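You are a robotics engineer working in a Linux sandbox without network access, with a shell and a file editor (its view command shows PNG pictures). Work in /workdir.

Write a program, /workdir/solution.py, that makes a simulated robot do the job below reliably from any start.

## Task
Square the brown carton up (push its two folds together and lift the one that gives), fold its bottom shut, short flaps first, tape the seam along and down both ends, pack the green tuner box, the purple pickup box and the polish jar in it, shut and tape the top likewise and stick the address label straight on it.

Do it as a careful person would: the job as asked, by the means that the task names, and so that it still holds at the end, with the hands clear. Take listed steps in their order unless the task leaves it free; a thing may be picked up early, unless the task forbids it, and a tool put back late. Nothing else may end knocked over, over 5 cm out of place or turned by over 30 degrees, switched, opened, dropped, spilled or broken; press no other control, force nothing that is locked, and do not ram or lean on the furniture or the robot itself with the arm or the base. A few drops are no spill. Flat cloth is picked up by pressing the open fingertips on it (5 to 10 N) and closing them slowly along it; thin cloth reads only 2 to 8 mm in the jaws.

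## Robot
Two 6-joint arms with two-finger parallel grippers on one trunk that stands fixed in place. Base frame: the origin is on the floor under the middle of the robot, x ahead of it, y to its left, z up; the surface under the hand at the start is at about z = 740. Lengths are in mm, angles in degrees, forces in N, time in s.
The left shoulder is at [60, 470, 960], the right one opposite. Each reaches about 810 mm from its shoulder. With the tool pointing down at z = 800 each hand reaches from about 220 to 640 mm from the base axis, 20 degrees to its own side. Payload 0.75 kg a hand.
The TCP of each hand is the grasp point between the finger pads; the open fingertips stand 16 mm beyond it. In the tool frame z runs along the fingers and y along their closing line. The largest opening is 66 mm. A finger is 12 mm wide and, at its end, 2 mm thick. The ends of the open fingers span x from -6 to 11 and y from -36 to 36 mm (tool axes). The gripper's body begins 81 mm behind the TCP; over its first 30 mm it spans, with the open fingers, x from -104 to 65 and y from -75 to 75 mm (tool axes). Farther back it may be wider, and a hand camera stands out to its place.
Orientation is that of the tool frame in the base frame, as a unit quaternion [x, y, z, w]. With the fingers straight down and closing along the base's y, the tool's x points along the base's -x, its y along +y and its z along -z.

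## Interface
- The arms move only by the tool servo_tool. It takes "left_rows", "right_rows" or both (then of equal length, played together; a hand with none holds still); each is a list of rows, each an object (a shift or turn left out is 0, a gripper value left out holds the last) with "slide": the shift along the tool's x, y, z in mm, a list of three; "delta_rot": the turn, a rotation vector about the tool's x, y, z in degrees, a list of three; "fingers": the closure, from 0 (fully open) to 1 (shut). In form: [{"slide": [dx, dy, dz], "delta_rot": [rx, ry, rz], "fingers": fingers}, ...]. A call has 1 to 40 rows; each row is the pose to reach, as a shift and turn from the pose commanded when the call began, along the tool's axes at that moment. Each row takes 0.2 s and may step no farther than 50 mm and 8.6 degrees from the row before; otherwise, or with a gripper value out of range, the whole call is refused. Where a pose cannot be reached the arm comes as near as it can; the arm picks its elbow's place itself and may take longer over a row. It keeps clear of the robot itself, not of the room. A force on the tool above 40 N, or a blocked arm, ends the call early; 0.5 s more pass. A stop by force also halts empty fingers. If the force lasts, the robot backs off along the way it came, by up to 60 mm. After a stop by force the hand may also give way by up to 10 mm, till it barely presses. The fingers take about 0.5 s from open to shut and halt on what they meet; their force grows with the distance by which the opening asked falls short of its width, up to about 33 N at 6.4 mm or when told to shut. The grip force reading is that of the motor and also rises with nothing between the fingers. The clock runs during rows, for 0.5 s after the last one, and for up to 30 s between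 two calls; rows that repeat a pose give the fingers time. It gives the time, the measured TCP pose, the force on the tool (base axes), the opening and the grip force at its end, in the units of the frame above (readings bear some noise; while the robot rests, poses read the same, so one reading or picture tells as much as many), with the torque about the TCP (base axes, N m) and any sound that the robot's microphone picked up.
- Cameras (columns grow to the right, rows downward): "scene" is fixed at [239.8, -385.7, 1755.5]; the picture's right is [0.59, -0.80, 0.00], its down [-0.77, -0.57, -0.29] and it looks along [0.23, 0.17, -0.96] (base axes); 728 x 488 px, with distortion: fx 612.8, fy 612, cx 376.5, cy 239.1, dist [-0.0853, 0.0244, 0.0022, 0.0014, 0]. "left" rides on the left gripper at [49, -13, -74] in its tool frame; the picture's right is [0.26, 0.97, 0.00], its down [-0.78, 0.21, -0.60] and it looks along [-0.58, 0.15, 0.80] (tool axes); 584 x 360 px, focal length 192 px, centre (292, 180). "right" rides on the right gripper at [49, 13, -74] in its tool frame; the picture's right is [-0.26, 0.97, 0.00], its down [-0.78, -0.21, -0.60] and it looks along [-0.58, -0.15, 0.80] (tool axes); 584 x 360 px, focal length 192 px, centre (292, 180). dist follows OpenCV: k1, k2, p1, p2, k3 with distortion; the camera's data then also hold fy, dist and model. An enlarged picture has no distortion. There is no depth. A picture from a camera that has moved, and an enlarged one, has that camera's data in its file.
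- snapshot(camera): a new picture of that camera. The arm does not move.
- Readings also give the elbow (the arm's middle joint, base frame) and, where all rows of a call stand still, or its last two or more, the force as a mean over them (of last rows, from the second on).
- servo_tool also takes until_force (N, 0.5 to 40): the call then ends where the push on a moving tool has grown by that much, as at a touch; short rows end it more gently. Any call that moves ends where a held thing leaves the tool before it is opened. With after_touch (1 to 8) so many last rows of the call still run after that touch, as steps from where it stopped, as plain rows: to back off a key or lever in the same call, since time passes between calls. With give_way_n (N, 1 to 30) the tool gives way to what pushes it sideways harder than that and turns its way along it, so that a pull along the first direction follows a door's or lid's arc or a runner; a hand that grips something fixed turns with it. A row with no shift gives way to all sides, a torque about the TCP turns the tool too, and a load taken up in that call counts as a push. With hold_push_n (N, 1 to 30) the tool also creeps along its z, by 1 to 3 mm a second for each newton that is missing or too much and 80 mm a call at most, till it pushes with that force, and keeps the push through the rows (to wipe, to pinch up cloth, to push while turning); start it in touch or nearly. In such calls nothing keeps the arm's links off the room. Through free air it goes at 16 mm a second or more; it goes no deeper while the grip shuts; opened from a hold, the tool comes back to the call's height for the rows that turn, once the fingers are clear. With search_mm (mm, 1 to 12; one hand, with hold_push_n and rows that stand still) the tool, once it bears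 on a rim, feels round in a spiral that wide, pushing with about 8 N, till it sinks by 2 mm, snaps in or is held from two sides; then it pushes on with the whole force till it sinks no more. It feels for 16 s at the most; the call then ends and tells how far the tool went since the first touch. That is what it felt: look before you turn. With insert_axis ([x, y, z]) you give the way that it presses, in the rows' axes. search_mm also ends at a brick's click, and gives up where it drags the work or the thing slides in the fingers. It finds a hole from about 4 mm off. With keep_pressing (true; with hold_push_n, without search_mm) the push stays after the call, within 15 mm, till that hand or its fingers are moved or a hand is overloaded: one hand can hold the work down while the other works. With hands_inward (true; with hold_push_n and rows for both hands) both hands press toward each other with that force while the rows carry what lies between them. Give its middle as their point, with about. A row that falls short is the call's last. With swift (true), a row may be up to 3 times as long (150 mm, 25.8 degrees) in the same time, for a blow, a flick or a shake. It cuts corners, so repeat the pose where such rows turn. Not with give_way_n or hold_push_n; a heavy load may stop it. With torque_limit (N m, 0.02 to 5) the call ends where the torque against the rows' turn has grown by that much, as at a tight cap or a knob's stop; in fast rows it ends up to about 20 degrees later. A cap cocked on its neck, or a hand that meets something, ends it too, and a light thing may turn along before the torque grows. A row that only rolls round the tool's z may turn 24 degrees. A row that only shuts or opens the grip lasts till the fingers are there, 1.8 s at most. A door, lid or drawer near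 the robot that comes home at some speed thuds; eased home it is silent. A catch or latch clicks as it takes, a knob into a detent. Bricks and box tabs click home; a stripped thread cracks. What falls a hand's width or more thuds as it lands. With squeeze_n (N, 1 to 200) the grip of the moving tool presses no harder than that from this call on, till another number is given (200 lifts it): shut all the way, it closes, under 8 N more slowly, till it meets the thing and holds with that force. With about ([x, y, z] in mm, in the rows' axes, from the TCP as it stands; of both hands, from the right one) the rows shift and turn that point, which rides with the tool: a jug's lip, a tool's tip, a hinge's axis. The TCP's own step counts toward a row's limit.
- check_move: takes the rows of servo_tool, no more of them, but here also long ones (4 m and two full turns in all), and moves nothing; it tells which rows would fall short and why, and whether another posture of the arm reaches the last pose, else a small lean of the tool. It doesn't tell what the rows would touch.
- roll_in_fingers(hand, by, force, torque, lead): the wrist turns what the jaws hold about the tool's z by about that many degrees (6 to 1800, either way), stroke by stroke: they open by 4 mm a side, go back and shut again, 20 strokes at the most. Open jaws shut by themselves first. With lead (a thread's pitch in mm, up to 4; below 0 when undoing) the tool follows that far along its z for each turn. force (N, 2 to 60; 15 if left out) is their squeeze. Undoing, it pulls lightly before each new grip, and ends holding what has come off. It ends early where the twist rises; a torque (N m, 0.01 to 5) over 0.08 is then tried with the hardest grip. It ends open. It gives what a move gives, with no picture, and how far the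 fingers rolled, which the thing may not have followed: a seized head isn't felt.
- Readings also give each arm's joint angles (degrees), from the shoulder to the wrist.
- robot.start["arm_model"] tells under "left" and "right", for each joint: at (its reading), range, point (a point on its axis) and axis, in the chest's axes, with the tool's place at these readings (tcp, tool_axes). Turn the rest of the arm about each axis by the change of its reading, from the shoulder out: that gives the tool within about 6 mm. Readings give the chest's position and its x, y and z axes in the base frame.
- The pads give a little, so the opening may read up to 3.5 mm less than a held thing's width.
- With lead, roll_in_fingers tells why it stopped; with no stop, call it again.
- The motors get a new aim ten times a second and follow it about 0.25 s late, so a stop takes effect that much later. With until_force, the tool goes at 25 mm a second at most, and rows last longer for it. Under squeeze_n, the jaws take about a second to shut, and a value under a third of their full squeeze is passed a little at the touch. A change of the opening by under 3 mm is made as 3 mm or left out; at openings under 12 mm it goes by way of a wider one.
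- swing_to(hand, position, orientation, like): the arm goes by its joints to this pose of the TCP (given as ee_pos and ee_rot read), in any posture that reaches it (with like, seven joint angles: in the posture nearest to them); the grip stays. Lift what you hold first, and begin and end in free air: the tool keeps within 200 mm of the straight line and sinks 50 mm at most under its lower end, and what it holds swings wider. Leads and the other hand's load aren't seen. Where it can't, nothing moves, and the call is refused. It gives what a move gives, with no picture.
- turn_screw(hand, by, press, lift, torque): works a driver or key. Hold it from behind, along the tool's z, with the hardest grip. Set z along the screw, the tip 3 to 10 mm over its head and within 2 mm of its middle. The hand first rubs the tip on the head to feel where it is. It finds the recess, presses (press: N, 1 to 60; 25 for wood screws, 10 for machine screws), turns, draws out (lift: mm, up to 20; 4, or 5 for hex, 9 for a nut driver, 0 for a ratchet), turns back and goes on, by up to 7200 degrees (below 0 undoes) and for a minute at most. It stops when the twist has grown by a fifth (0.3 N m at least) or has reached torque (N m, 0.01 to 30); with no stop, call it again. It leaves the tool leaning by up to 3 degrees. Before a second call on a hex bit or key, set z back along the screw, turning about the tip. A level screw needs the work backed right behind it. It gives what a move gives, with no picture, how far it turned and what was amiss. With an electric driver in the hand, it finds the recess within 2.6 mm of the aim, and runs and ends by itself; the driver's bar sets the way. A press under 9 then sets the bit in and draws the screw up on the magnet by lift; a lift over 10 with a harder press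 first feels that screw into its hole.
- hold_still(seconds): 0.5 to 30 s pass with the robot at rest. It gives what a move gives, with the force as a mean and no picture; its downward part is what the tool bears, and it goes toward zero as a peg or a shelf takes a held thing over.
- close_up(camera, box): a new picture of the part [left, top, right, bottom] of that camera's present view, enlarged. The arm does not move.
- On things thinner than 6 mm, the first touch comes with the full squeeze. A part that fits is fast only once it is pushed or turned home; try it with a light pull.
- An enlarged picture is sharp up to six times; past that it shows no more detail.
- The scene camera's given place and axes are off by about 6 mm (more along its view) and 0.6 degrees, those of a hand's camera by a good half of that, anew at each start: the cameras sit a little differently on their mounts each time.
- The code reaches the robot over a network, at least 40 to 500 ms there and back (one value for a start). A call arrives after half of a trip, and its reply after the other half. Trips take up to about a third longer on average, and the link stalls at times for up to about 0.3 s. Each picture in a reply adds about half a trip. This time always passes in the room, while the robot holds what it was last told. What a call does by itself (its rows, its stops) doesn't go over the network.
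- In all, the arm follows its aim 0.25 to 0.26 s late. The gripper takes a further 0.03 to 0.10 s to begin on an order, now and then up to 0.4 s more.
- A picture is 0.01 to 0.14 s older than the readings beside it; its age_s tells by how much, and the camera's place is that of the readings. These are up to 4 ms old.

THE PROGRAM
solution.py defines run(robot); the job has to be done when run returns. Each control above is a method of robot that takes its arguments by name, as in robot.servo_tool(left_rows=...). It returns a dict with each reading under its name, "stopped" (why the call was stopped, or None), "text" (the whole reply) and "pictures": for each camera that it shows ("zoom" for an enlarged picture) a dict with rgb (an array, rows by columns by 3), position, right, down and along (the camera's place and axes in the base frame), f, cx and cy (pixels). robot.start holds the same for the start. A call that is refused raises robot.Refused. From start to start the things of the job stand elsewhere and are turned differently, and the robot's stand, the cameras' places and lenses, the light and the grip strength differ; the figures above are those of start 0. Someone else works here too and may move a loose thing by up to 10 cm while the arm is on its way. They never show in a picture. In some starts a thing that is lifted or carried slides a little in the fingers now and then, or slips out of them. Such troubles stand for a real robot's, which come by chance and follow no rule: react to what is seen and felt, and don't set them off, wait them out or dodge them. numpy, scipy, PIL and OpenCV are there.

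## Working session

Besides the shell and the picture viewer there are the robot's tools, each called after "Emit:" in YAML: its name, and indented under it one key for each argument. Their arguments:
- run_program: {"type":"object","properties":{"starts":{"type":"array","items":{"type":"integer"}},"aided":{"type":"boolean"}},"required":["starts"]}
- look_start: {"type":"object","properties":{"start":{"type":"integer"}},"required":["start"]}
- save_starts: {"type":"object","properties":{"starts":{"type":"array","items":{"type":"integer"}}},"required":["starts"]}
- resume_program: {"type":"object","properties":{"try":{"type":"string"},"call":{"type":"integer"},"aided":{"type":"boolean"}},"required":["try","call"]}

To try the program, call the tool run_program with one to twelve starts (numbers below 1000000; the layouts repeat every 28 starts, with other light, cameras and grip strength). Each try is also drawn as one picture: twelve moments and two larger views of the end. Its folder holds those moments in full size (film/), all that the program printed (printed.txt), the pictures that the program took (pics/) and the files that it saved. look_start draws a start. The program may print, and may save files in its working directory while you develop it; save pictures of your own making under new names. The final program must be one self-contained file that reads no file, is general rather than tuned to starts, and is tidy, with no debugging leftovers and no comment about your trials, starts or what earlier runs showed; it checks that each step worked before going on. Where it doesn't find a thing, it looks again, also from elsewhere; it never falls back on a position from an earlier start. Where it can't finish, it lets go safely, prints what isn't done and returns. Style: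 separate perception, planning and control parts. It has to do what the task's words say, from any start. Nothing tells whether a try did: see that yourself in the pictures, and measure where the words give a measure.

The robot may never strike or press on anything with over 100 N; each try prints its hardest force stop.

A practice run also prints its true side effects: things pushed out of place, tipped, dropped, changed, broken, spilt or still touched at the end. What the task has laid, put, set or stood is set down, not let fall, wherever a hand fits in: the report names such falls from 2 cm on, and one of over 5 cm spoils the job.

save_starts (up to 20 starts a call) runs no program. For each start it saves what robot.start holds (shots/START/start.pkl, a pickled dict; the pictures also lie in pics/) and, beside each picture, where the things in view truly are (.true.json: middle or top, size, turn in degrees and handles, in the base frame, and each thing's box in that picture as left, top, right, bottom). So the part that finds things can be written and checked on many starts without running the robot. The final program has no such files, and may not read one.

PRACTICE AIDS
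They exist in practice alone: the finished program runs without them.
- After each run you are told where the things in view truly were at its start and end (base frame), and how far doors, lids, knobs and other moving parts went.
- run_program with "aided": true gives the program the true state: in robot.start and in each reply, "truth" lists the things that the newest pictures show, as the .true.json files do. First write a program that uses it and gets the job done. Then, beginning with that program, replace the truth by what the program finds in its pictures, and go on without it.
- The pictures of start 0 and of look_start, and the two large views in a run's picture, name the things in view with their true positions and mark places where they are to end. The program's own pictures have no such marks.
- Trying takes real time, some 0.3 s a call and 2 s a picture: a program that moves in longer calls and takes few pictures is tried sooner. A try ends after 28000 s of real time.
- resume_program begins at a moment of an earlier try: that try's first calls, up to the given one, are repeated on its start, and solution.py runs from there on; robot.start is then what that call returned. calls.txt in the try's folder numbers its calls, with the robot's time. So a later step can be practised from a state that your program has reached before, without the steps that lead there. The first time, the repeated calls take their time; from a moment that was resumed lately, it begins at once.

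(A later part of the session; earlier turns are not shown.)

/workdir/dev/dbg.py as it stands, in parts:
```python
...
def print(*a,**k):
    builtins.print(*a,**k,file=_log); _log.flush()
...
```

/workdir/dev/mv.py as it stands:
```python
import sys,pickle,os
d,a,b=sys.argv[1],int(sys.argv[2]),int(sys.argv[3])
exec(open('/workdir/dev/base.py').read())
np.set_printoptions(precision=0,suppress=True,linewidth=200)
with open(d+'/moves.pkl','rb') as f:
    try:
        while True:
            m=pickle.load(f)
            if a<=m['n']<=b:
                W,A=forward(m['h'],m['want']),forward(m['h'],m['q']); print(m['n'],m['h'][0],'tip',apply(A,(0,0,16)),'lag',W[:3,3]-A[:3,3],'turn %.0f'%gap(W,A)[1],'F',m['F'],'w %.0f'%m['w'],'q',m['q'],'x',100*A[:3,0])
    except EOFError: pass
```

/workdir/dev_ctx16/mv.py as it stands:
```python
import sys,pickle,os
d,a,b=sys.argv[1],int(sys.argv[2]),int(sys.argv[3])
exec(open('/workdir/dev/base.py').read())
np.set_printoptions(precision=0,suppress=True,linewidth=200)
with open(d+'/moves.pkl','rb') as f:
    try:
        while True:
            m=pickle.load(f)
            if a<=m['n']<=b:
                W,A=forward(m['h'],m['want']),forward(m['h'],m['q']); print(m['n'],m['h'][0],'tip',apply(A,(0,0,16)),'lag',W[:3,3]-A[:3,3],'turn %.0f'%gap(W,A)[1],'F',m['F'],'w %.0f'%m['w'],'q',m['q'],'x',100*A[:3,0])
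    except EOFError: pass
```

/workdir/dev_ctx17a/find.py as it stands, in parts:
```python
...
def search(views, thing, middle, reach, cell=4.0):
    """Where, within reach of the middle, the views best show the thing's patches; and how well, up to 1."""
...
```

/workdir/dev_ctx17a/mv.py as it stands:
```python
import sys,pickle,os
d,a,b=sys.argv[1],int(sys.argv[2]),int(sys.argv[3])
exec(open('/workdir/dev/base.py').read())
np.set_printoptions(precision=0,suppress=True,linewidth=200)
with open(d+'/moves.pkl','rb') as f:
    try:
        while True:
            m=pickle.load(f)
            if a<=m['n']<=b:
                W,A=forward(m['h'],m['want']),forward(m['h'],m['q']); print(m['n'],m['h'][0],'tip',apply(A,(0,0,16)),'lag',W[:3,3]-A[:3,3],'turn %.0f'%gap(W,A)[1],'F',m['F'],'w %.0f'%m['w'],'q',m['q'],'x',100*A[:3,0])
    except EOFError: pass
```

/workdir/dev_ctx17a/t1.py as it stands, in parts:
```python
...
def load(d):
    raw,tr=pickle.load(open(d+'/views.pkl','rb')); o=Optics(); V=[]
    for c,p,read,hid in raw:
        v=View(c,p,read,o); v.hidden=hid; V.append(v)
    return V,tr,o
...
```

```bash
cd /workdir; ls runs/091_start12/pics | tail -12; ls runs/091_start44/pics | grep zoom; cat dev/mont.py
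```

```text
315_zoom.json
315_zoom.png
316_right.json
316_right.png
317_zoom.json
317_zoom.png
319_right.json
319_right.png
326_scene.json
326_scene.png
328_scene.json
328_scene.png
407_zoom.json
407_zoom.png
409_zoom.json
409_zoom.png
662_zoom.json
662_zoom.png
664_zoom.json
664_zoom.png
import sys,glob,cv2,numpy as np,os
# usage: mont.py rundir [cols] [width] [filter...]
d=sys.argv[1]; d=d if os.path.isdir(d) else sorted(glob.glob('/workdir/runs/%03d_*'%int(d)))[0] if d!='last' else sorted(glob.glob('/workdir/runs/*'))[-1]
cols=int(sys.argv[2]); w=int(sys.argv[3]); sel=sys.argv[4:]
fs=[f for f in sorted(glob.glob(d+'/pics/*.png')) if not os.path.basename(f).startswith('000')]
if sel:
    out=[]
    for s in sel:
        if ':' in s: out+=fs[slice(*[int(a) if a else None for a in s.split(':')])]
        else: out+=[f for f in fs if s in os.path.basename(f)]
    fs=out
h=int(w*0.66); ims=[]
for f in fs:
    im=cv2.imread(f); k=min(w/im.shape[1],h/im.shape[0]); im=cv2.resize(im,None,fx=k,fy=k,interpolation=cv2.INTER_AREA)
    im=(255*(im/255.)**0.75).astype(np.uint8)
    c=np.zeros((h,w,3),np.uint8); c[:im.shape[0],:im.shape[1]]=im[:h,:w]
    cv2.putText(c,os.path.basename(f)[:-4],(5,18),0,0.55,(0,255,255),1); ims.append(c)
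while len(ims)%cols: ims.append(np.zeros_like(ims[0]))
cv2.imwrite('/workdir/tmp/m.jpg',np.vstack([np.hstack(ims[i:i+cols]) for i in range(0,len(ims),cols)]),[1,88]); print(d,len(fs))
```

```bash
cd /workdir; mkdir -p tmp/z/pics; rm -f tmp/z/pics/*; cp runs/091_start12/pics/315_zoom.png tmp/z/pics/a12_L.png; cp runs/091_start12/pics/317_zoom.png tmp/z/pics/b12_R.png; cp runs/091_start44/pics/662_zoom.png tmp/z/pics/c44_L.png;  cp runs/091_start44/pics/664_zoom.png tmp/z/pics/d44_R.png; python3 dev/mont.py tmp/z 2 600
```

```text
tmp/z 4
```

View /workdir/tmp/m.jpg

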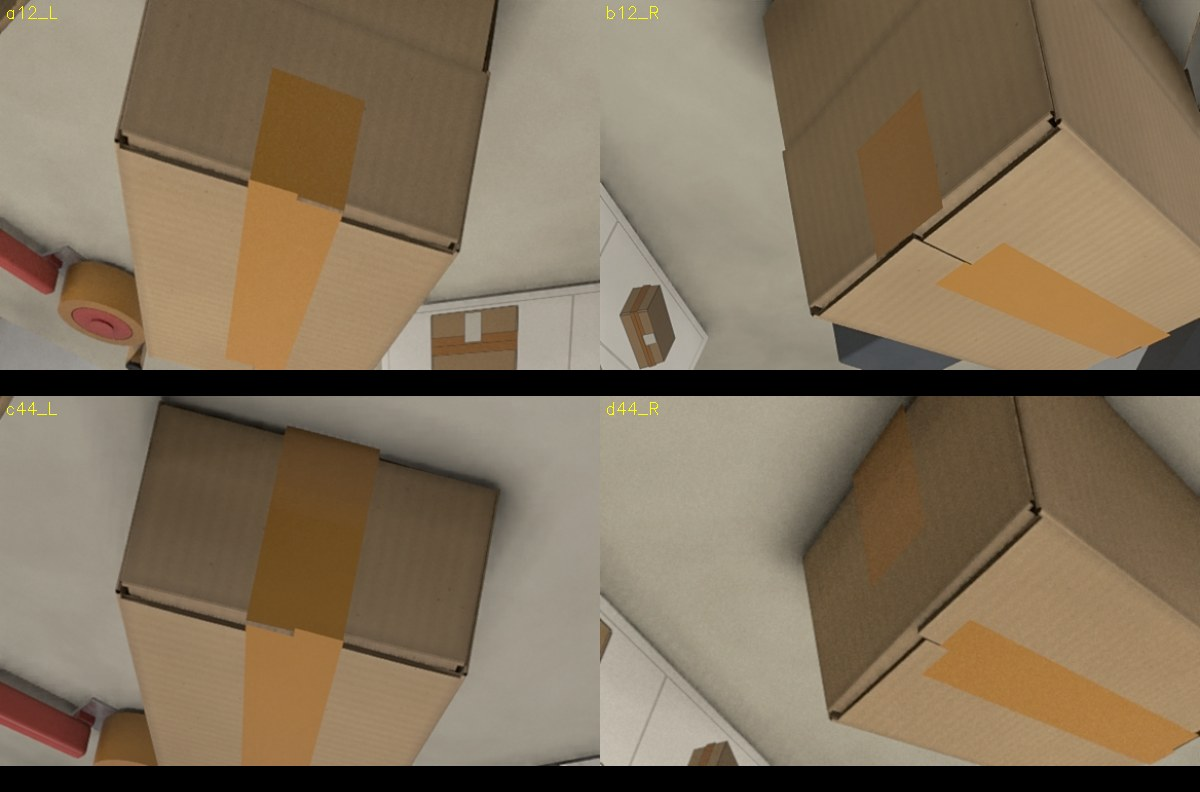

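```bash
cd /workdir; for d in runs/091_start{20,18,19,10,9,44,12}; do echo == $d; grep -A6 gunfit $d/log.txt | grep -E "phi -4[0-9]" | awk '{$1="";$4="";print}' | cut -c1-100 | paste -sd'|' | sed 's/w 2[23]//g; s/ phi//g; s/  */ /g'; done; grep -h "snap" runs/08*/log.txt runs/07*/log.txt | grep -vE "phi (3|4)[0-9] " | cut -c1-100 | head -20
```

```text
== runs/091_start20
 #242 U0 -43 lag -1,1,1 | #243 U0 -43 lag -6,1,-1 | #244 U6 -43 lag -2,-1,-2 | #245 U6 -43 lag -6,-1,-3 rip rip| #494 U0 -43 lag -2,0,0 | #495 U0 -43 lag -6,0,-1 rip| #496 U6 -43 lag -2,-1,-2 | #497 U6 -43 lag -5,1,-1 rip
== runs/091_start18
 #271 U0 -43 lag 0,2,0 | #272 U0 -44 lag -6,4,-1 | #273 U7 -43 lag -2,1,-2 rip| #274 U7 -43 lag -3,2,-2 rip| #522 U0 -43 lag 0,0,0 | #523 U0 -43 lag -4,3,-1 rip| #524 U0 -43 lag -6,2,-3 snap rip rip
== runs/091_start19
 #240 U0 -43 lag 1,0,0 | #241 U0 -43 lag -3,-1,0 | #242 U0 -44 lag -4,1,-3 rip rip| #492 U0 -43 lag -1,1,-1 | #493 U0 -43 lag -4,2,-3 rip| #494 U0 -43 lag -7,3,-5 snap rip rip
== runs/091_start10
 #246 U0 -43 lag 0,0,3 | #247 U0 -43 lag -7,1,2 | #248 U7 -43 lag -1,0,1 | #249 U7 -43 lag -4,2,0 rip rip| #495 U0 -43 lag 1,0,1 | #496 U0 -43 lag -5,1,0 rip| #497 U5 -43 lag -2,-1,-3 | #498 U5 -42 lag -4,1,-3 rip
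== runs/091_start9
 #255 U0 -43 lag 1,-1,0 | #256 U0 -43 lag -2,-2,-1 | #257 U0 -43 lag -4,0,-2 rip rip| #508 U0 -43 lag 0,1,-1 | #509 U0 -43 lag -2,1,-4 rip| #510 U0 -43 lag -5,3,-7 rip
== runs/091_start44
 #332 U0 -43 lag 0,-1,-1 | #333 U0 -44 lag -8,3,-2 | #334 U8 -44 lag -3,-1,-2 rip| #335 U8 -44 lag -6,1,-3 rip| #587 U0 -43 lag 0,-1,0 | #588 U0 -44 lag -9,3,0 | #589 U8 -44 lag -3,1,-2 | #590 U8 -43 lag -8,2,-5 rip
== runs/091_start12
 #243 U0 -43 lag 0,0,-1 | #244 U0 -44 lag -7,3,-2 | #245 U8 -44 lag -3,0,-3 rip| #246 U8 -44 lag -7,0,-6 rip
    330 heard: snap
  gun #490 U0 -130,-4,7 phi -43 lag -4,4,-3 w 22 snap rip rip
  gun #508 U3 131,2,-50 phi 56 lag 5,1,4 w 22 rip snap rip
  gun #277 U-64 125,6,-46 phi 57 lag 9,-2,2 w 23 snap
  gun #262 U30 124,-6,0 phi 60 lag 12,7,-10 w 22 snap
  gun #500 U6 -127,-1,8 phi -44 lag -6,1,-1 w 23 snap rip rip
  gun #519 U-11 131,4,-49 phi 56 lag 5,-1,4 w 23 rip snap rip
  gun #335 U50 -115,-1,12 phi -45 lag -14,3,-2 w 22 snap
  gun #519 U8 -133,-3,-45 phi -43 lag -2,2,0 w 22 rip snap rip
  gun #520 U8 -126,-4,8 phi -44 lag -7,3,-2 w 23 snap rip rip
  gun #607 U-15 127,2,-45 phi 57 lag 8,2,0 w 23 rip snap rip
    493 heard: snap, rip, rip
    508 heard: rip, snap, rip
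    511 heard: snap
    278 heard: snap
    269 heard: snap
    271 heard: snap
    513 heard: snap, rip, rip
    525 heard: rip, snap, rip
    528 heard: snap
```

```bash
cd /workdir; python3 - <<'EOF'
import json,glob
f=sorted(glob.glob('shots/*/pics/*.true.json')+glob.glob('shots/*/*.true.json'))[:3]
print(f)
for x in f[:3]:
    d=json.load(open(x)); 
    for t in (d if isinstance(d,list) else d.get('things',[])):
        if 'gun' in t['name']: print(t)
EOF
ls tmp | head -50; sed -n 100,116p dev/shape.py
```

```text
['shots/0/pics/000_left.true.json', 'shots/0/pics/000_right.true.json', 'shots/0/pics/000_scene.true.json']
a.py
camfit.pkl
d1.txt
e.py
e1.txt
ed1.py
keep_gun.pkl
l12.png
l15.png
l18.png
l19.png
l20.png
l5.png
lay.txt
layouts.pkl
log.txt
m.jpg
m1.jpg
m2.jpg
mont0.jpg
mont1.jpg
mont2.jpg
mont3.jpg
moves.pkl
notes.txt
p1.py
p2.py
p3.py
p4.py
p5.py
q.py
states.pkl
tp.py
tp2.py
tp3.py
truth.pkl
views.pkl
why.txt
z
    def blocks(self):
        P = apply(inv(self.base), np.vstack(self.solids))
        return [Block(self.base @ pose((P.min(0) + P.max(0)) / 2), np.ptp(P, axis=0))]


ITEMS = {'green tuner box': (115.0, 50.0, 34.0), 'purple pickup box': (90.0, 52.0, 38.0), 'polish jar': (52.0, 52.0, 42.0)}
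FEEDER, LABEL = (120.0, 118.0, 75.0), (46.0, 76.0, 0.4)
EASEL = pose(R=ry(30))
HANDLE = cuboid((129, 18, 29), (-125, -24, 0))
ROLL = cylinder(52.5, -23, 25, 24) + (0, 1.5, 0)
ROLLER = vec(105.0, -63.5, 0)
ON_ROLLER = cylinder(12, -23, 25, 12) + ROLLER
STRIP = np.array([(x, y, z) for x, y in ((47, 23), (46, 22), (95, -70), (94, -71)) for z in (-23, 25)], float)
GUN = np.vstack([cylinder(54, -29, 29, 8), lattice((94, 118), (-74, -38), (-29, 29)), lattice((-193, -130), (-33, -11), (-18, 18))])


def item_solids(name, T):
```

```bash
cd /workdir; python3 dev/mv.py runs/091_start5 177 193 | cut -c1-130; echo; python3 dev/mv.py runs/091_start20 197 213 | cut -c1-130; ls runs/091_start5/pics | sed -n '/^20[0-9]/p' | grep png | paste -sd' '; sed -n '/^def high_pinch/,/^def front_flap_path/p' dev/plan.py
```

```text
179 l tip [400. -77. 919.] lag [ 6. -2. 11.] turn 2 F [-7. 14.  3.] w 23 q [ 67.  36.  74. -47.  37.  35.] x [-23.  73. -64.]
180 l tip [400. -81. 932.] lag [7. 3. 2.] turn 2 F [-4. 13.  4.] w 9 q [ 73.  43.  70. -75.  54.  39.] x [  2.  90. -43.]
181 r tip [ 440. -317.  994.] lag [1. 1. 1.] turn 0 F [-15.  -1.  -2.] w 0 q [  3.  26.  76.  39. 106.  57.] x [-40.  53.  75.]
182 r tip [ 498. -286.  983.] lag [ 1.  1. -3.] turn 0 F [-16.   2.   1.] w 43 q [ -1.  39.  74.  68. 103.   9.] x [-79. -14.  60.
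186 r tip [ 487. -247.  972.] lag [-5. 12. -5.] turn 1 F [19. -8. -2.] w 43 q [ 3. 37. 81. 70. 97.  6.] x [-80. -12.  59.]
187 r tip [ 487. -247.  978.] lag [ -6.  11. -11.] turn 2 F [20. -9.  2.] w 0 q [ 3. 36. 81. 71. 97.  6.] x [-81. -12.  58.]
188 l tip [333. -33. 959.] lag [-2.  0.  1.] turn 0 F [  4. -15.  -5.] w 27 q [ 80.  29.  89. -76.  58.  47.] x [  1.  90. -43.]
188 r tip [ 478. -238.  971.] lag [ 1.  2. -8.] turn 1 F [ 8. -0.  1.] w 0 q [ 4. 36. 83. 71. 96.  1.] x [-83. -16.  53.]
189 r tip [ 445. -257.  922.] lag [ 5.  3. 13.] turn 2 F [-14.  -2.   3.] w 46 q [  5.  40.  80.  56. 101.  68.] x [ 4. 47. 88.]
190 r tip [ 445. -257.  921.] lag [ 4.  3. 13.] turn 2 F [-14.  -1.   2.] w 46 q [  6.  40.  79.  56. 101.  68.] x [ 4. 47. 88.]
191 r tip [ 467. -246.  911.] lag [ 3.  2. 18.] turn 3 F [17.  1. -5.] w 0 q [ 6. 42. 78. 58. 97. 56.] x [-15.  37.  92.]
192 r tip [ 468. -246.  911.] lag [ 2.  3. 17.] turn 2 F [15.  1. -5.] w 0 q [ 6. 42. 78. 58. 97. 56.] x [-15.  37.  92.]
193 l tip [ 331.  -32. 1017.] lag [-1. -1.  4.] turn 1 F [ 2.  0. -6.] w 27 q [ 80.  24.  84. -70.  61.  36.] x [  1.  91. -42.]

199 l tip [417. -76. 926.] lag [-0. -4.  4.] turn 2 F [0. 4. 9.] w 22 q [ 63.  35.  76. -39.  29.  20.] x [-11.  76. -64.]
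200 l tip [415. -80. 933.] lag [ 4. -1.  1.] turn 2 F [ 1. -2.  7.] w 3 q [ 70.  39.  76. -81.  43.  40.] x [ 15.  89. -43.]
201 r tip [ 413. -317.  993.] lag [ 2. -0.  1.] turn 0 F [-12.   1.  -4.] w 0 q [ 2. 17. 91. 42. 97. 59.] x [-32.  59.  75.]
202 r tip [ 477. -299.  980.] lag [ 1. -0. -0.] turn 0 F [-14.   2.   1.] w 43 q [-4. 31. 91. 70. 96.  4.] x [-80.  -2.  60.]
206 r tip [ 461. -248.  969.] lag [ 2.  0. -2.] turn 0 F [14. -0. -4.] w 43 q [ 2. 30. 95. 73. 91.  2.] x [-80.  -3.  60.]
207 r tip [ 460. -248.  968.] lag [ 3. -0. -1.] turn 1 F [14. -1. -1.] w 2 q [ 2. 30. 95. 73. 90.  1.] x [-81.  -3.  59.]
208 l tip [348. -24. 960.] lag [ 0. -0.  0.] turn 1 F [  4. -14.  -4.] w 26 q [ 76.  24.  97. -83.  47.  48.] x [ 15.  89. -43.]
208 r tip [ 459. -249.  967.] lag [ 2. -0. -4.] turn 0 F [0. 2. 0.] w 2 q [ 2. 29. 97. 74. 90. -3.] x [-84.  -5.  55.]
209 r tip [ 429. -263.  936.] lag [ 0.  0. -1.] turn 2 F [-4. -0. 15.] w 48 q [ 3. 32. 93. 60. 95. 63.] x [ 5. 42. 90.]
210 r tip [ 429. -263.  936.] lag [ 0.  0. -1.] turn 2 F [-4. -1. 15.] w 48 q [ 3. 32. 93. 60. 95. 63.] x [ 5. 42. 90.]
211 r tip [ 449. -255.  930.] lag [ 2.  0. -1.] turn 1 F [12.  0.  8.] w 0 q [ 3. 32. 92. 62. 90. 53.] x [-13.  36.  92.]
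212 r tip [ 449. -255.  930.] lag [ 2.  0. -1.] turn 1 F [12.  1.  8.] w 0 q [ 3. 32. 92. 62. 90. 52.] x [-13.  36.  92.]
213 l tip [ 348.  -27. 1018.] lag [1. 3. 2.] turn 1 F [-0. -0. -7.] w 26 q [ 75.  19.  92. -74.  48.  34.] x [ 16.  89. -43.]
201_left.png 202_right.png 203_scene.png 204_scene.png 209_left.png
def high_pinch(H, grasp, angle, turn, opening=CARD):
    """A hand astride a long flap; the last of the grasp's values tells how far it swivels as it turns back."""
    P = pose(on_flap(H, angle, 60, grasp[0]))
    return P @ pose(R=rz(grasp[3] * np.clip(1 - turn / 50, 0, 1))) @ inv(P) @ flap_pose(H, grasp[:3], angle, turn, opening, 60)


def front_flap_path(carton, grasp):
```

```bash
cd /workdir; ls runs/091_start5/pics | grep png | tail -32 | paste -sd' '; python3 dev/mv.py runs/091_start5 159 177 | grep " l " | cut -c1-100;  python3 dev/mv.py runs/091_start20 180 197 | grep " l " | cut -c1-100; sed -n '/^def lever_pose/,/^def left_push/p' dev/plan.py; grep -n "^LEVERED\|^PINCH_FOLD\|^BACK_GRASPS\|^FLATTENING\|^TILTING\|^SHUTTING\|^STRADDLING\|^FRONT_GRASPS" dev/plan.py
```

```text
163_right.png 164_scene.png 168_scene.png 172_scene.png 174_left.png 175_right.png 176_scene.png 182_left.png 183_right.png 184_scene.png 192_scene.png 196_left.png 197_right.png 198_scene.png 201_left.png 202_right.png 203_scene.png 204_scene.png 209_left.png 210_right.png 211_scene.png 220_scene.png 222_left.png 223_right.png 224_scene.png 226_left.png 227_right.png 228_scene.png 230_left.png 231_right.png 232_scene.png 233_scene.png
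159 l tip [390. -32. 984.] lag [ 1. -0. -1.] turn 0 F [ 1. -3.  5.] w 66 q [ 55.  20.  86.   9.  29.
160 l tip [390. -32. 984.] lag [ 1. -1. -0.] turn 0 F [ 1. -3.  5.] w 66 q [ 55.  20.  86.   9.  29.
161 l tip [ 430. -101.  968.] lag [ 1. -2. -9.] turn 1 F [-10.  14.   5.] w 66 q [56. 37. 61.  6. 36
162 l tip [411. -65. 988.] lag [-1.  0.  1.] turn 0 F [ 10. -15.   1.] w 66 q [ 55.  28.  73.   7.  
163 l tip [414. -57. 968.] lag [-1.  0. -1.] turn 0 F [  8. -13.   2.] w 40 q [ 54.  28.  77.  10.  
164 l tip [430. -87. 924.] lag [-0. -1.  2.] turn 1 F [ 3. -4.  9.] w 40 q [ 55.  37.  69.   9.  29.
165 l tip [429. -87. 923.] lag [ 0. -0.  4.] turn 1 F [1. 0. 7.] w 40 q [ 55.  37.  69.   8.  29. -1
180 l tip [387. -30. 987.] lag [ 1. -1. -3.] turn 0 F [ 1. -1.  5.] w 66 q [56. 19. 87.  4. 29. -6.]
181 l tip [ 427. -101.  970.] lag [  2.   1. -11.] turn 1 F [-10.  16.   6.] w 66 q [57. 36. 62.  3.
182 l tip [405. -63. 990.] lag [ 2.  1. -1.] turn 0 F [  8. -16.   0.] w 66 q [56. 27. 74.  4. 34. -
183 l tip [410. -53. 968.] lag [-0. -1. -1.] turn 0 F [  8. -14.   1.] w 40 q [55. 26. 79.  5. 29. -
184 l tip [428. -83. 933.] lag [-1. -1. -7.] turn 1 F [ 5. -6. 12.] w 40 q [56. 35. 71.  5. 28. -7.]
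185 l tip [427. -82. 927.] lag [ 1. -2. -1.] turn 1 F [-2.  6.  8.] w 40 q [56. 36. 72.  5. 28. -7.]
def lever_pose(H, grasp, turn, opening=22.0):
    """A hand astride the foot of the back flap, its inner fingertip on the left short flap."""
    return flap_pose(H @ pose((0, 20, -9)), grasp, 0, turn, -opening, 0)


def left_push(H, grasp, angle, radius=39.0, opening=40.0):
184:BACK_GRASPS = [(90, lean, 180) for lean in (42, 45, 48)]
185:FRONT_GRASPS = [(-x, -lean, 0, 0) for x, lean in ((99, 34), (97, 38), (95, 42))]
187:LEVERED, PINCH_FOLD = 24.0, 55.0
193:FLATTENING = [(56, 56, CARD), (61, 60, CARD), (62, 56, 8), (63, 49, 13), (64, 42, 18), (66, 34, 24), (68, 26, 30), (71, 18, 37),
195:TILTING = [(83, -3, 48), (87, -9, 48), (91, -14, 48)]
196:SHUTTING = [(91, -14, 39), (91, -14, 30), (91, -13, 21), (91, -9, 12), (91, -4, 5), (91, 0, 0)]
197:STRADDLING = [(83, 0, 48), (87, 0, 48), (91, 0, 48)]
```

```bash
cd /workdir; python3 dev/mont.py runs/091_start5 3 480 182_left 196_left 201_left 197_right 202_right 203_scene
```

```text
runs/091_start5 6
```

View /workdir/tmp/m.jpg

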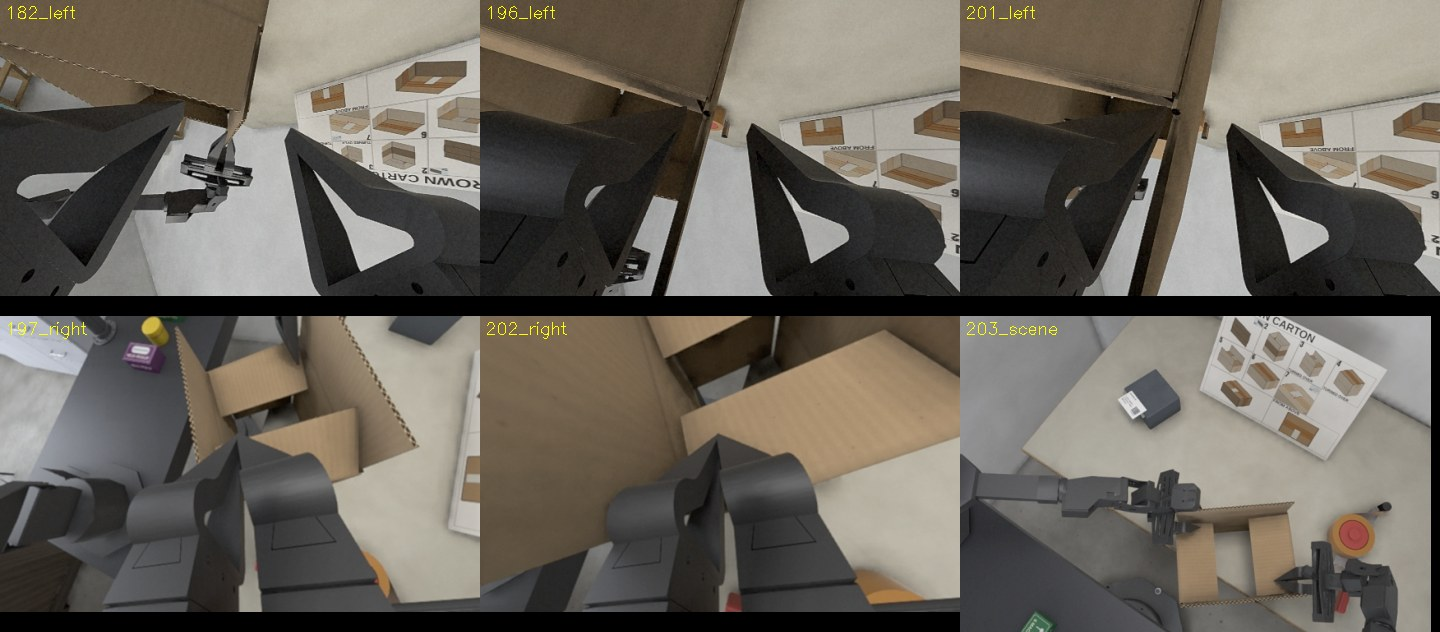

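```bash
cd /workdir; rm -f tmp/z/pics/*; python3 - <<'EOF'
import glob,re,shutil,cv2
for s in (5,20,18,19,44,10,12,9):
    d='runs/091_start%d'%s
    log=open(d+'/log.txt').read()
    n=int(re.search(r'\[pin_right\] #(\d+)',log).group(1))
    calls=open(d+'/calls.txt').read().split('\n')
    if s==5: print(calls[n-4:n+1])
    import json
    # the left picture taken at call n-2
    snaps=[l for l in calls[:n+2] if 'snapshot' in l]
    fs=sorted(glob.glob(d+'/pics/*_left.png'))
    k=len([l for l in snaps if 'left' in l])
    im=cv2.imread(fs[k])[60:260,200:400]
    cv2.imwrite('tmp/z/pics/s%02d.png'%s,cv2.resize(im,None,fx=2,fy=2)); print(s,fs[k])
EOF
python3 dev/mont.py tmp/z 4 360; python3 dev/t9.py "
H=pose()
for T,o in ((left_push(H,(90,45,180),100),40),(lever_pose(H,(90,45,180),0),22),(lever_pose(H,(90,45,180),24),22),(low_pinch(H,(90,45,180),24),3)): print(apply(T,(0,o/2,16)).round(),apply(T,(0,-o/2,16)).round())
"
```

```text
['174 356.5 s servo_tool', '175 356.8 s snapshot', '176 357.1 s snapshot', '177 357.4 s snapshot', '178 357.9 s snapshot']
5 runs/091_start5/pics/000_left.png
20 runs/091_start20/pics/000_left.png
18 runs/091_start18/pics/000_left.png
19 runs/091_start19/pics/000_left.png
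44 runs/091_start44/pics/000_left.png
10 runs/091_start10/pics/000_left.png
12 runs/091_start12/pics/000_left.png
9 runs/091_start9/pics/000_left.png
tmp/z 8
[ 82. -16.  -1.] [82. 24. -1.]
[82. -4. -1.] [82. 18. -1.]
[82.  1.  7.] [82. 21. -2.]
[82.  3. 11.] [82.  6. 10.]
```

View /workdir/tmp/m.jpg

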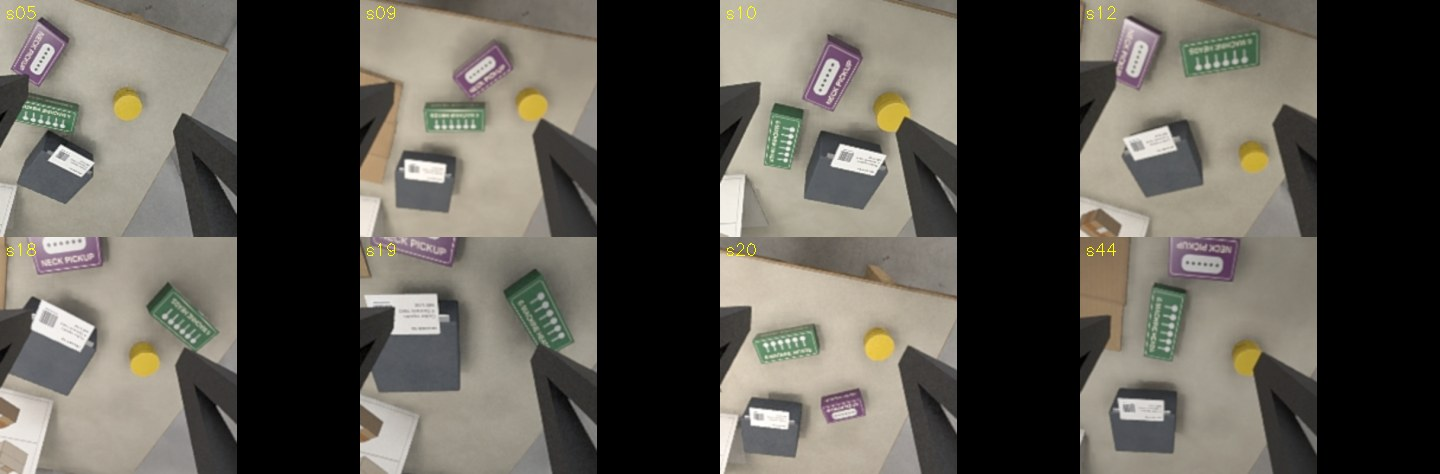

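```bash
cd /workdir; cat > dev/pic.py <<'EOF'
import glob,re,os
def pic(d,n):
    """the picture file of call n"""
    calls=[l.split() for l in open(d+'/calls.txt').read().split('\n') if l[:1].isdigit()]
    shots=[int(c[0]) for c in calls if c[-1] in('snapshot','close_up')]
    fs=[f for f in sorted(glob.glob(d+'/pics/*.png')) if not os.path.basename(f).startswith('000')]
    return fs[shots.index(n)] if len(fs)==len(shots) else (len(fs),len(shots))
EOF
rm -f tmp/z/pics/*; python3 - <<'EOF'
import sys; sys.path.insert(0,'dev')
from pic import *
import cv2
for s in (5,20,18,19,44,10,12,9):
    d='runs/091_start%d'%s
    n=int(re.search(r'\[pin_right\] #(\d+)',open(d+'/log.txt').read()).group(1))
    f=pic(d,n-2); print(s,f)
    im=cv2.imread(f)[60:260,150:450]
    cv2.imwrite('tmp/z/pics/s%02d.png'%s,cv2.resize(im,None,fx=2,fy=2))
EOF
python3 dev/mont.py tmp/z 4 360
```

```text
5 runs/091_start5/pics/201_left.png
20 runs/091_start20/pics/218_left.png
18 runs/091_start18/pics/252_left.png
19 runs/091_start19/pics/216_left.png
44 runs/091_start44/pics/311_left.png
10 runs/091_start10/pics/223_left.png
12 runs/091_start12/pics/222_left.png
9 runs/091_start9/pics/232_left.png
tmp/z 8
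```

View /workdir/tmp/m.jpg

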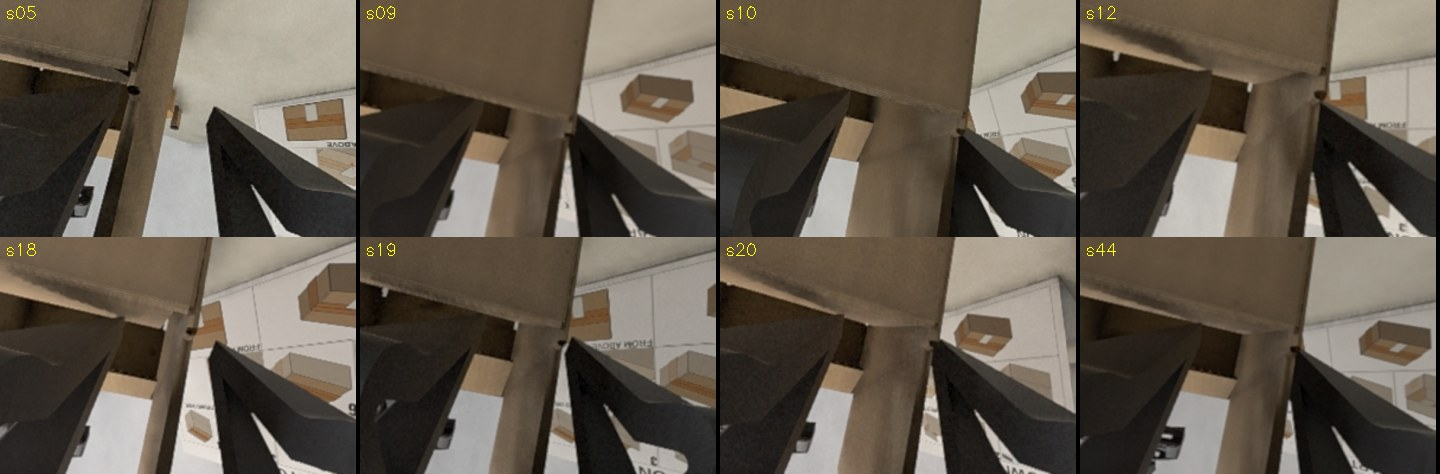

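```bash
cd /workdir; rm -f tmp/z/pics/*; python3 - <<'EOF'
import sys; sys.path.insert(0,'dev')
from pic import *
import cv2
for k in (0,1):
  for s in (5,20,18,19,44,12):
    d='runs/091_start%d'%s
    n=int(re.findall(r'follow #(\d+)',open(d+'/log.txt').read())[k])
    f=pic(d,n-2)
    im=cv2.imread(f)[60:260,150:450]
    cv2.imwrite('tmp/z/pics/%d_s%02d.png'%(k,s),cv2.resize(im,None,fx=2,fy=2))
EOF
python3 dev/mont.py tmp/z 6 260; for s in 5 20 18 19 44 12; do grep -m1 "  err" runs/091_start$s/log.txt | sed 's/.*polis/polis/'; grep -m3 follow runs/091_start$s/log.txt| cut -c10-| paste -sd' '; done; sed -n '/^class Model/,$p' dev/eye.py
```

```text
tmp/z 12
polis 2,14,0 carton 8,11,1,0 | [-0.9  0.1 -0.2 -1.4  2.   2.1] [ 1.  -0.1 -0.1  1.  -3.8 -3.6]
 #158 0.85 395,-195,29,87,2,-2,50,1 err 7,9,1,0  #172 0.56 395,-195,29,87,100,-2,50,1 err 11,8,-3,-1  #177 0.93 396,-190,37,90,100,-2,100,1 err 7,11,0,1
polis 4,2,0 carton 9,2,0,0 | [-1.8 -0.5  0.2  3.3 -0.3 -5.1] [ 0.7  0.1 -0.  -0.9 -2.4  0.3]
 #178 0.86 397,-194,31,87,-1,-3,49,0 err 7,2,1,0  #192 0.52 397,-194,31,87,100,-3,49,0 err 14,1,1,0  #197 0.95 389,-187,29,88,100,-3,100,0 err 7,2,1,0
polis -1,1,0 carton -1,1,0,0 | [ 0.7  0.2 -0.1 -1.9 -0.3  4.7] [-0.3  0.4 -0.1  0.5 -0.2 -1.9]
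 #207 0.86 391,-209,30,86,1,1,48,-1 err -4,2,0,0  #221 0.59 391,-209,30,86,100,1,48,-1 err -10,0,-5,-2  #226 0.96 395,-202,36,88,100,1,100,-1 err 0,1,0,0
polis 3,4,0 carton 1,0,0,0 | [ 0.6  0.4 -0.4 -2.4 -0.1  2.9] [ 0.2 -0.1 -0.1 -0.6 -0.3  0.2]
 #175 0.87 395,-194,29,87,0,0,50,0 err 1,1,-1,0  #189 0.58 395,-194,29,87,100,0,50,0 err 3,-2,-1,0  #195 0.81 393,-186,31,88,100,0,100,0 err 1,1,0,1
polis 1,6,0 carton ? | [-1.5 -0.1  0.2  2.3  0.3 -2.4] [ 1.1  0.  -0.1 -1.7 -1.6 -0.3]
 #259 0.92 394,-193,31,89,-3,1,50,-1 err 1,4,1,2  #278 0.78 390,-177,34,89,100,1,50,-1 err 1,3,0,1  #283 0.84 392,-175,34,87,100,1,100,-1 err 1,5,1,0
polis -2,4,0 carton 0,2,0,0 | [-1.3 -0.5  0.7  3.  -0.3 -0.1] [ 0.7 -0.  -0.1 -0.7 -0.5 -1.8]
 #179 0.84 398,-196,31,86,-3,-2,52,-1 err -2,3,1,0  #193 0.48 398,-196,31,86,100,-2,52,-1 err -2,-2,-1,-2  #198 0.86 400,-184,36,87,100,-2,100,-1 err -3,2,0,0
class Model:
    """A thing in some views: parts(values) gives its solids by colour; the values are expected within spread."""

    def __init__(self, parts, values, spread, views):
        self.parts, self.views = parts, views
        self.values, self.spread = np.array(values, float), np.array(spread, float)
        self.expected = self.values.copy()
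        self.agreement, self.seen = 0.0, 0

    def measure(self, reach, calibrate):
        """For each view: how far the edges lie off the outline, and how that changes with the values and the camera's errors."""
        variants = [self.parts(v) for v in [self.values] + list(self.values + 0.05 * np.eye(len(self.values)))]
        good = total = 0
        for view in self.views:
            T, error = view.pose(), view.optics.error[view.camera]
            moved = [view.pose(error + 0.05 * e) for e in np.eye(len(error))] if calibrate else []
            for colour, solids in variants[0].items():
                ends, share, normals = view.outline(solids, T)
                if len(ends):
                    points = between(np.vstack(solids), ends, share)
                    at = view.project(points, T)
                    shift, plain = view.edges(colour, at, normals, reach)
                    good, total = good + np.sum(plain & (np.abs(shift) < 2)), total + len(at)
                    others = [view.project(between(np.vstack(v[colour]), ends, share), T) for v in variants[1:]]
                    others += [view.project(points, M) for M in moved]
                    yield view.camera, shift[plain], ((np.array(others) - at) * normals).sum(2).T[plain] / 0.05
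        self.agreement, self.seen = good / max(total, 1), int(good)


def fit(models, reaches=(24, 16, 10, 6, 4, 3, 3), optics=None):
    """Moves the models, and the cameras of the optics if given, till the outlines lie on the colours' edges."""
    cameras = list(ERRORS) if optics else []
    blocks = [m.values for m in models] + [optics.error[c] for c in cameras]
    starts = np.cumsum([0] + [len(b) for b in blocks])
    spread = np.concatenate([m.spread for m in models] + [ERRORS[c] for c in cameras])
    expected = np.concatenate([m.expected for m in models] + [0 * ERRORS[c] for c in cameras])
    for reach in reaches:
        J, r = [np.zeros((0, len(spread)))], [np.zeros(0)]
        for i, model in enumerate(models):
            for camera, shift, change in model.measure(reach, bool(optics)):
                columns = [i] + ([len(models) + cameras.index(camera)] if optics else [])
                J.append(np.zeros((len(shift), len(spread))))
                J[-1][:, np.concatenate([np.arange(starts[k], starts[k + 1]) for k in columns])] = change
                r.append(shift)
        J, r, step = np.vstack(J), np.concatenate(r), np.zeros(len(spread))
        for scale in (reach, reach / 2, reach / 4, reach / 4):
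            w = 1 / (1 + ((r - J @ step) / scale) ** 2) ** 2 / (0.8 * reach) ** 2
            step = np.linalg.solve(J.T @ (J * w[:, None]) + np.diag(spread ** -2.0),
                                   J.T @ (w * r) + (expected - np.concatenate(blocks)) / spread ** 2)
        for block, first in zip(blocks, starts):
            block += step[first:first + len(block)]
```

View /workdir/tmp/m.jpg

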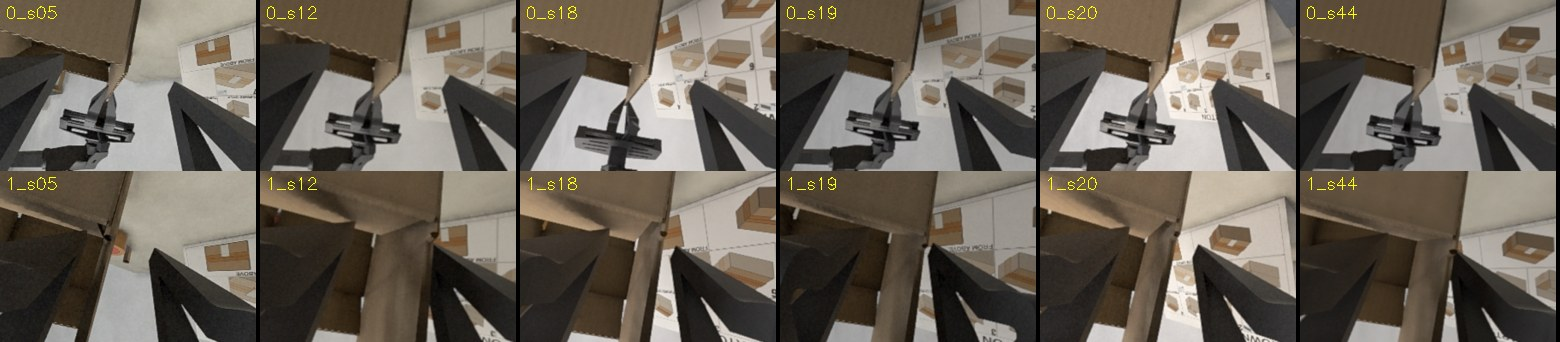

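```bash
cd /workdir; sed -n 1,119p dev/eye.py; cat runs/091_start5/pics/201_left.json | head -c 700; cat dev/t9.py | head -20
```

```text
ERRORS = {'left': vec(1.5, 1, 1, 3, 3, 3, 2.5, 2.5, 5, 0.3, 0.3, 0.3), 'scene': vec(5, 5, 12, 0.6, 0.6, 0.6)}
ERRORS['right'] = ERRORS['left']

# Tests of a colour: weights on log(red/green), log(blue/green) and log(green), each less the table's; the values for 'not' and 'surely'.
COLOURS = {'brown': [((1, -1, 0), 0.07, 0.33)], 'red': [((1, 0.3, 0), 0.3, 0.7)], 'dark': [((0, 0.5, -1), 0.2, 0.7)],
           'white': [((-0.5, 0.5, 1), 0.05, 0.45)],
           'green tuner box': [((-1, -0.3, 0), 0.1, 0.3), (Y, -0.7, -0.45)],
           'purple pickup box': [((1.3, 1, 0), 0.14, 0.36), (X, -0.02, 0.06), (Y, 0.02, 0.1)],
           'polish jar': [((-1.2, -1, 0), 0.2, 0.6), (X, -0.16, -0.05)]}


def hull(points):
    return cv2.convexHull(points.astype(np.float32), returnPoints=False).ravel()


def sample(image, px, outside=0.0):
    px = px.astype(np.float32).reshape(len(px), -1, 2)
    return cv2.remap(image, px[..., 0], px[..., 1], cv2.INTER_LINEAR, borderMode=cv2.BORDER_CONSTANT, borderValue=outside)


class View:
    """A picture, with what is known of the camera that took it."""

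    def __init__(self, camera, picture, read, optics):
        self.camera, self.read, self.optics = camera, read, optics
        rgb = np.ascontiguousarray(picture['rgb'][..., :3])
        self.f = vec(picture['f'], picture.get('fy', picture['f']))
        self.middle = vec(picture['cx'], picture['cy']) - 0.5
        if np.any(picture.get('dist', 0)):
            K = np.array([[self.f[0], 0, self.middle[0]], [0, self.f[1], self.middle[1]], [0, 0, 1]])
            rgb = cv2.undistort(rgb, K, np.array(picture['dist'], float))
        self.rgb = rgb
        axes = Rotation.from_matrix(np.column_stack([picture[k] for k in ('right', 'down', 'along')])).as_matrix()
        self.mount = pose(picture['position'], axes)
        if camera in HANDS:
            self.mount = inv(forward(camera, read)) @ self.mount
        light = np.log(cv2.GaussianBlur(rgb.astype(np.float32), (0, 0), 0.7) + 6)
        self.tones = np.dstack([light[..., 0] - light[..., 1], light[..., 2] - light[..., 1], light[..., 1]])
        self.hidden = np.zeros(rgb.shape[:2], np.uint8)
        self.scores = {}

    def pose(self, error=None):
        e = self.optics.error[self.camera] if error is None else error
        T = self.mount @ pose(e[-6:-3], from_rotvec(e[-3:]))
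        return T if self.read is None else forward(self.camera, self.read + e[:6]) @ T

    def from_tool(self):
        """The same picture, for things that are given in the tool frame."""
        view = copy.copy(self)
        view.read, view.hidden = None, np.zeros_like(self.hidden)
        return view

    def project(self, points, T=None):
        T = self.pose() if T is None else T
        P = (np.asarray(points, float) - T[:3, 3]) @ T[:3, :3]
        return P[..., :2] / np.maximum(P[..., 2:], 8.0) * self.f + self.middle

    def cover(self, solids, T=None):
        T = self.pose() if T is None else T
        mask = np.zeros(self.rgb.shape[:2], np.uint8)
        for solid in solids:
            if ((solid - T[:3, 3]) @ T[:3, 2]).max() > 8:
                px = np.clip(self.project(solid, T), -20000, 20000)
                cv2.fillConvexPoly(mask, np.round(px[hull(px)] * 8).astype(np.int32), 1, shift=3)
        return mask

    def hide(self, solids, rim=5):
        self.hidden |= cv2.dilate(self.cover(solids), np.ones((2 * rim + 1,) * 2, np.uint8))

    def hide_robot(self, solids):
        """Hides the dark pixels where these solids may be."""
        self.hide(solids, 9)
        maybe, self.hidden = self.hidden, self.hidden.copy()
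        dark = cv2.dilate((self.score('dark') > 0.5).astype(np.uint8), np.ones((5, 5), np.uint8))
        self.hidden = maybe & dark

    def table_tones(self):
        px = self.project(lattice(np.arange(400, 620, 8), np.arange(-750, 380, 8), (TABLE,)))
        tones = sample(self.tones, px)[:, 0][sample(self.hidden, px, 1)[:, 0] == 0]
        if len(tones) < 100:
            tones = self.tones[self.hidden == 0]
        tones = tones[tones[:, 2] > np.percentile(tones[:, 2], 80) - 0.45]
        warm = tones[:, 0] - tones[:, 1]
        return np.median(tones[np.abs(warm - np.percentile(warm, 30)) < 0.08], axis=0)

    def score(self, colour):
        """For each pixel, from 0 to 1, how surely it has this colour."""
        if colour not in self.scores:
            if 'table' not in self.scores:
                here = self.table_tones()
                self.scores['table'] = np.append(self.optics.cast.setdefault(self.camera, here[:2]), here[2])
            tones = self.tones - self.scores['table']
            s = np.min([np.clip((tones @ weights - none) / (sure - none), 0, 1) for weights, none, sure in COLOURS[colour]], axis=0).astype(np.float32)
            if colour in ITEMS or colour == 'white':
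                s = cv2.morphologyEx(s, cv2.MORPH_CLOSE, np.ones((3, 3), np.uint8))
                filled = np.zeros(s.shape, np.uint8)
                for contour in cv2.findContours((s > 0.6).astype(np.uint8), cv2.RETR_EXTERNAL, cv2.CHAIN_APPROX_SIMPLE)[0]:
                    cv2.fillConvexPoly(filled, cv2.convexHull(contour), 1)
                s = np.maximum(s, cv2.erode(filled, np.ones((3, 3), np.uint8)))
            self.scores[colour] = s
        return self.scores[colour]

    def outline(self, solids, T, step=4.0):
        """Points on the outline of some convex solids: two corners' numbers, the share of the second, and the outward normal."""
        corners, first, rows = np.vstack(solids), 0, []
        px, depth = self.project(corners, T), (corners - T[:3, 3]) @ T[:3, 2]
        for solid in solids:
            ring = first + hull(px[first:first + len(solid)])
            centre = px[ring].mean(0)
            first += len(solid)
            for a, b in zip(ring, np.roll(ring, -1)):
                d = px[b] - px[a]
                length = np.hypot(*d)
                if min(depth[a], depth[b]) > 20 and length > 1.0:
                    n = vec(d[1], -d[0]) / length
                    count = int(np.clip(length / step + 0.5, 1, 60))
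                    rows += [(a, b, (i + 0.5) / count, *(n if n @ (px[a] - centre) > 0 else -n)) for i in range(count)]
        rows = np.array(rows).reshape(-1, 5)
        ends, share, normals = rows[:, :2].astype(int), rows[:, 2:3], rows[:, 3:]
{"position": [363.6, -13.6, 946.5], "right": [0.7738, 0.6068, -0.1817], "down": [0.2344, -0.008, 0.9721], "along": [0.5884, -0.7948, -0.1485], "f": 191.8, "cx": 292.0, "cy": 180.0, "age_s": 0.021}import os,sys; os.chdir('/workdir/tmp')
exec(open('/workdir/solution.py').read())
from builtins import print
np.set_printoptions(precision=0,suppress=True)
LAY=pickle.load(open('layouts.pkl','rb'))
def blocks_of(L):
    T=things_of_the_job(); out=[]
    for k in ('tape gun','label feeder','leaflet'): T[k].values=np.array(LAY[L][k],float); out+=T[k].blocks
    return out
def tr(f,*a):
    try: return f(*a)
    except Trouble as e: return 'NO '+str(e)
def kept(path):
    out=[]
    with open(path,'rb') as f:
        try:
            while True:
                ws,extra=pickle.load(f); vs=[]
                for w in ws:
                    v=object.__new__(View); v.__dict__.update(w); v.optics=Optics(); v.optics.__dict__.update(w['optics']); v.scores={}
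```

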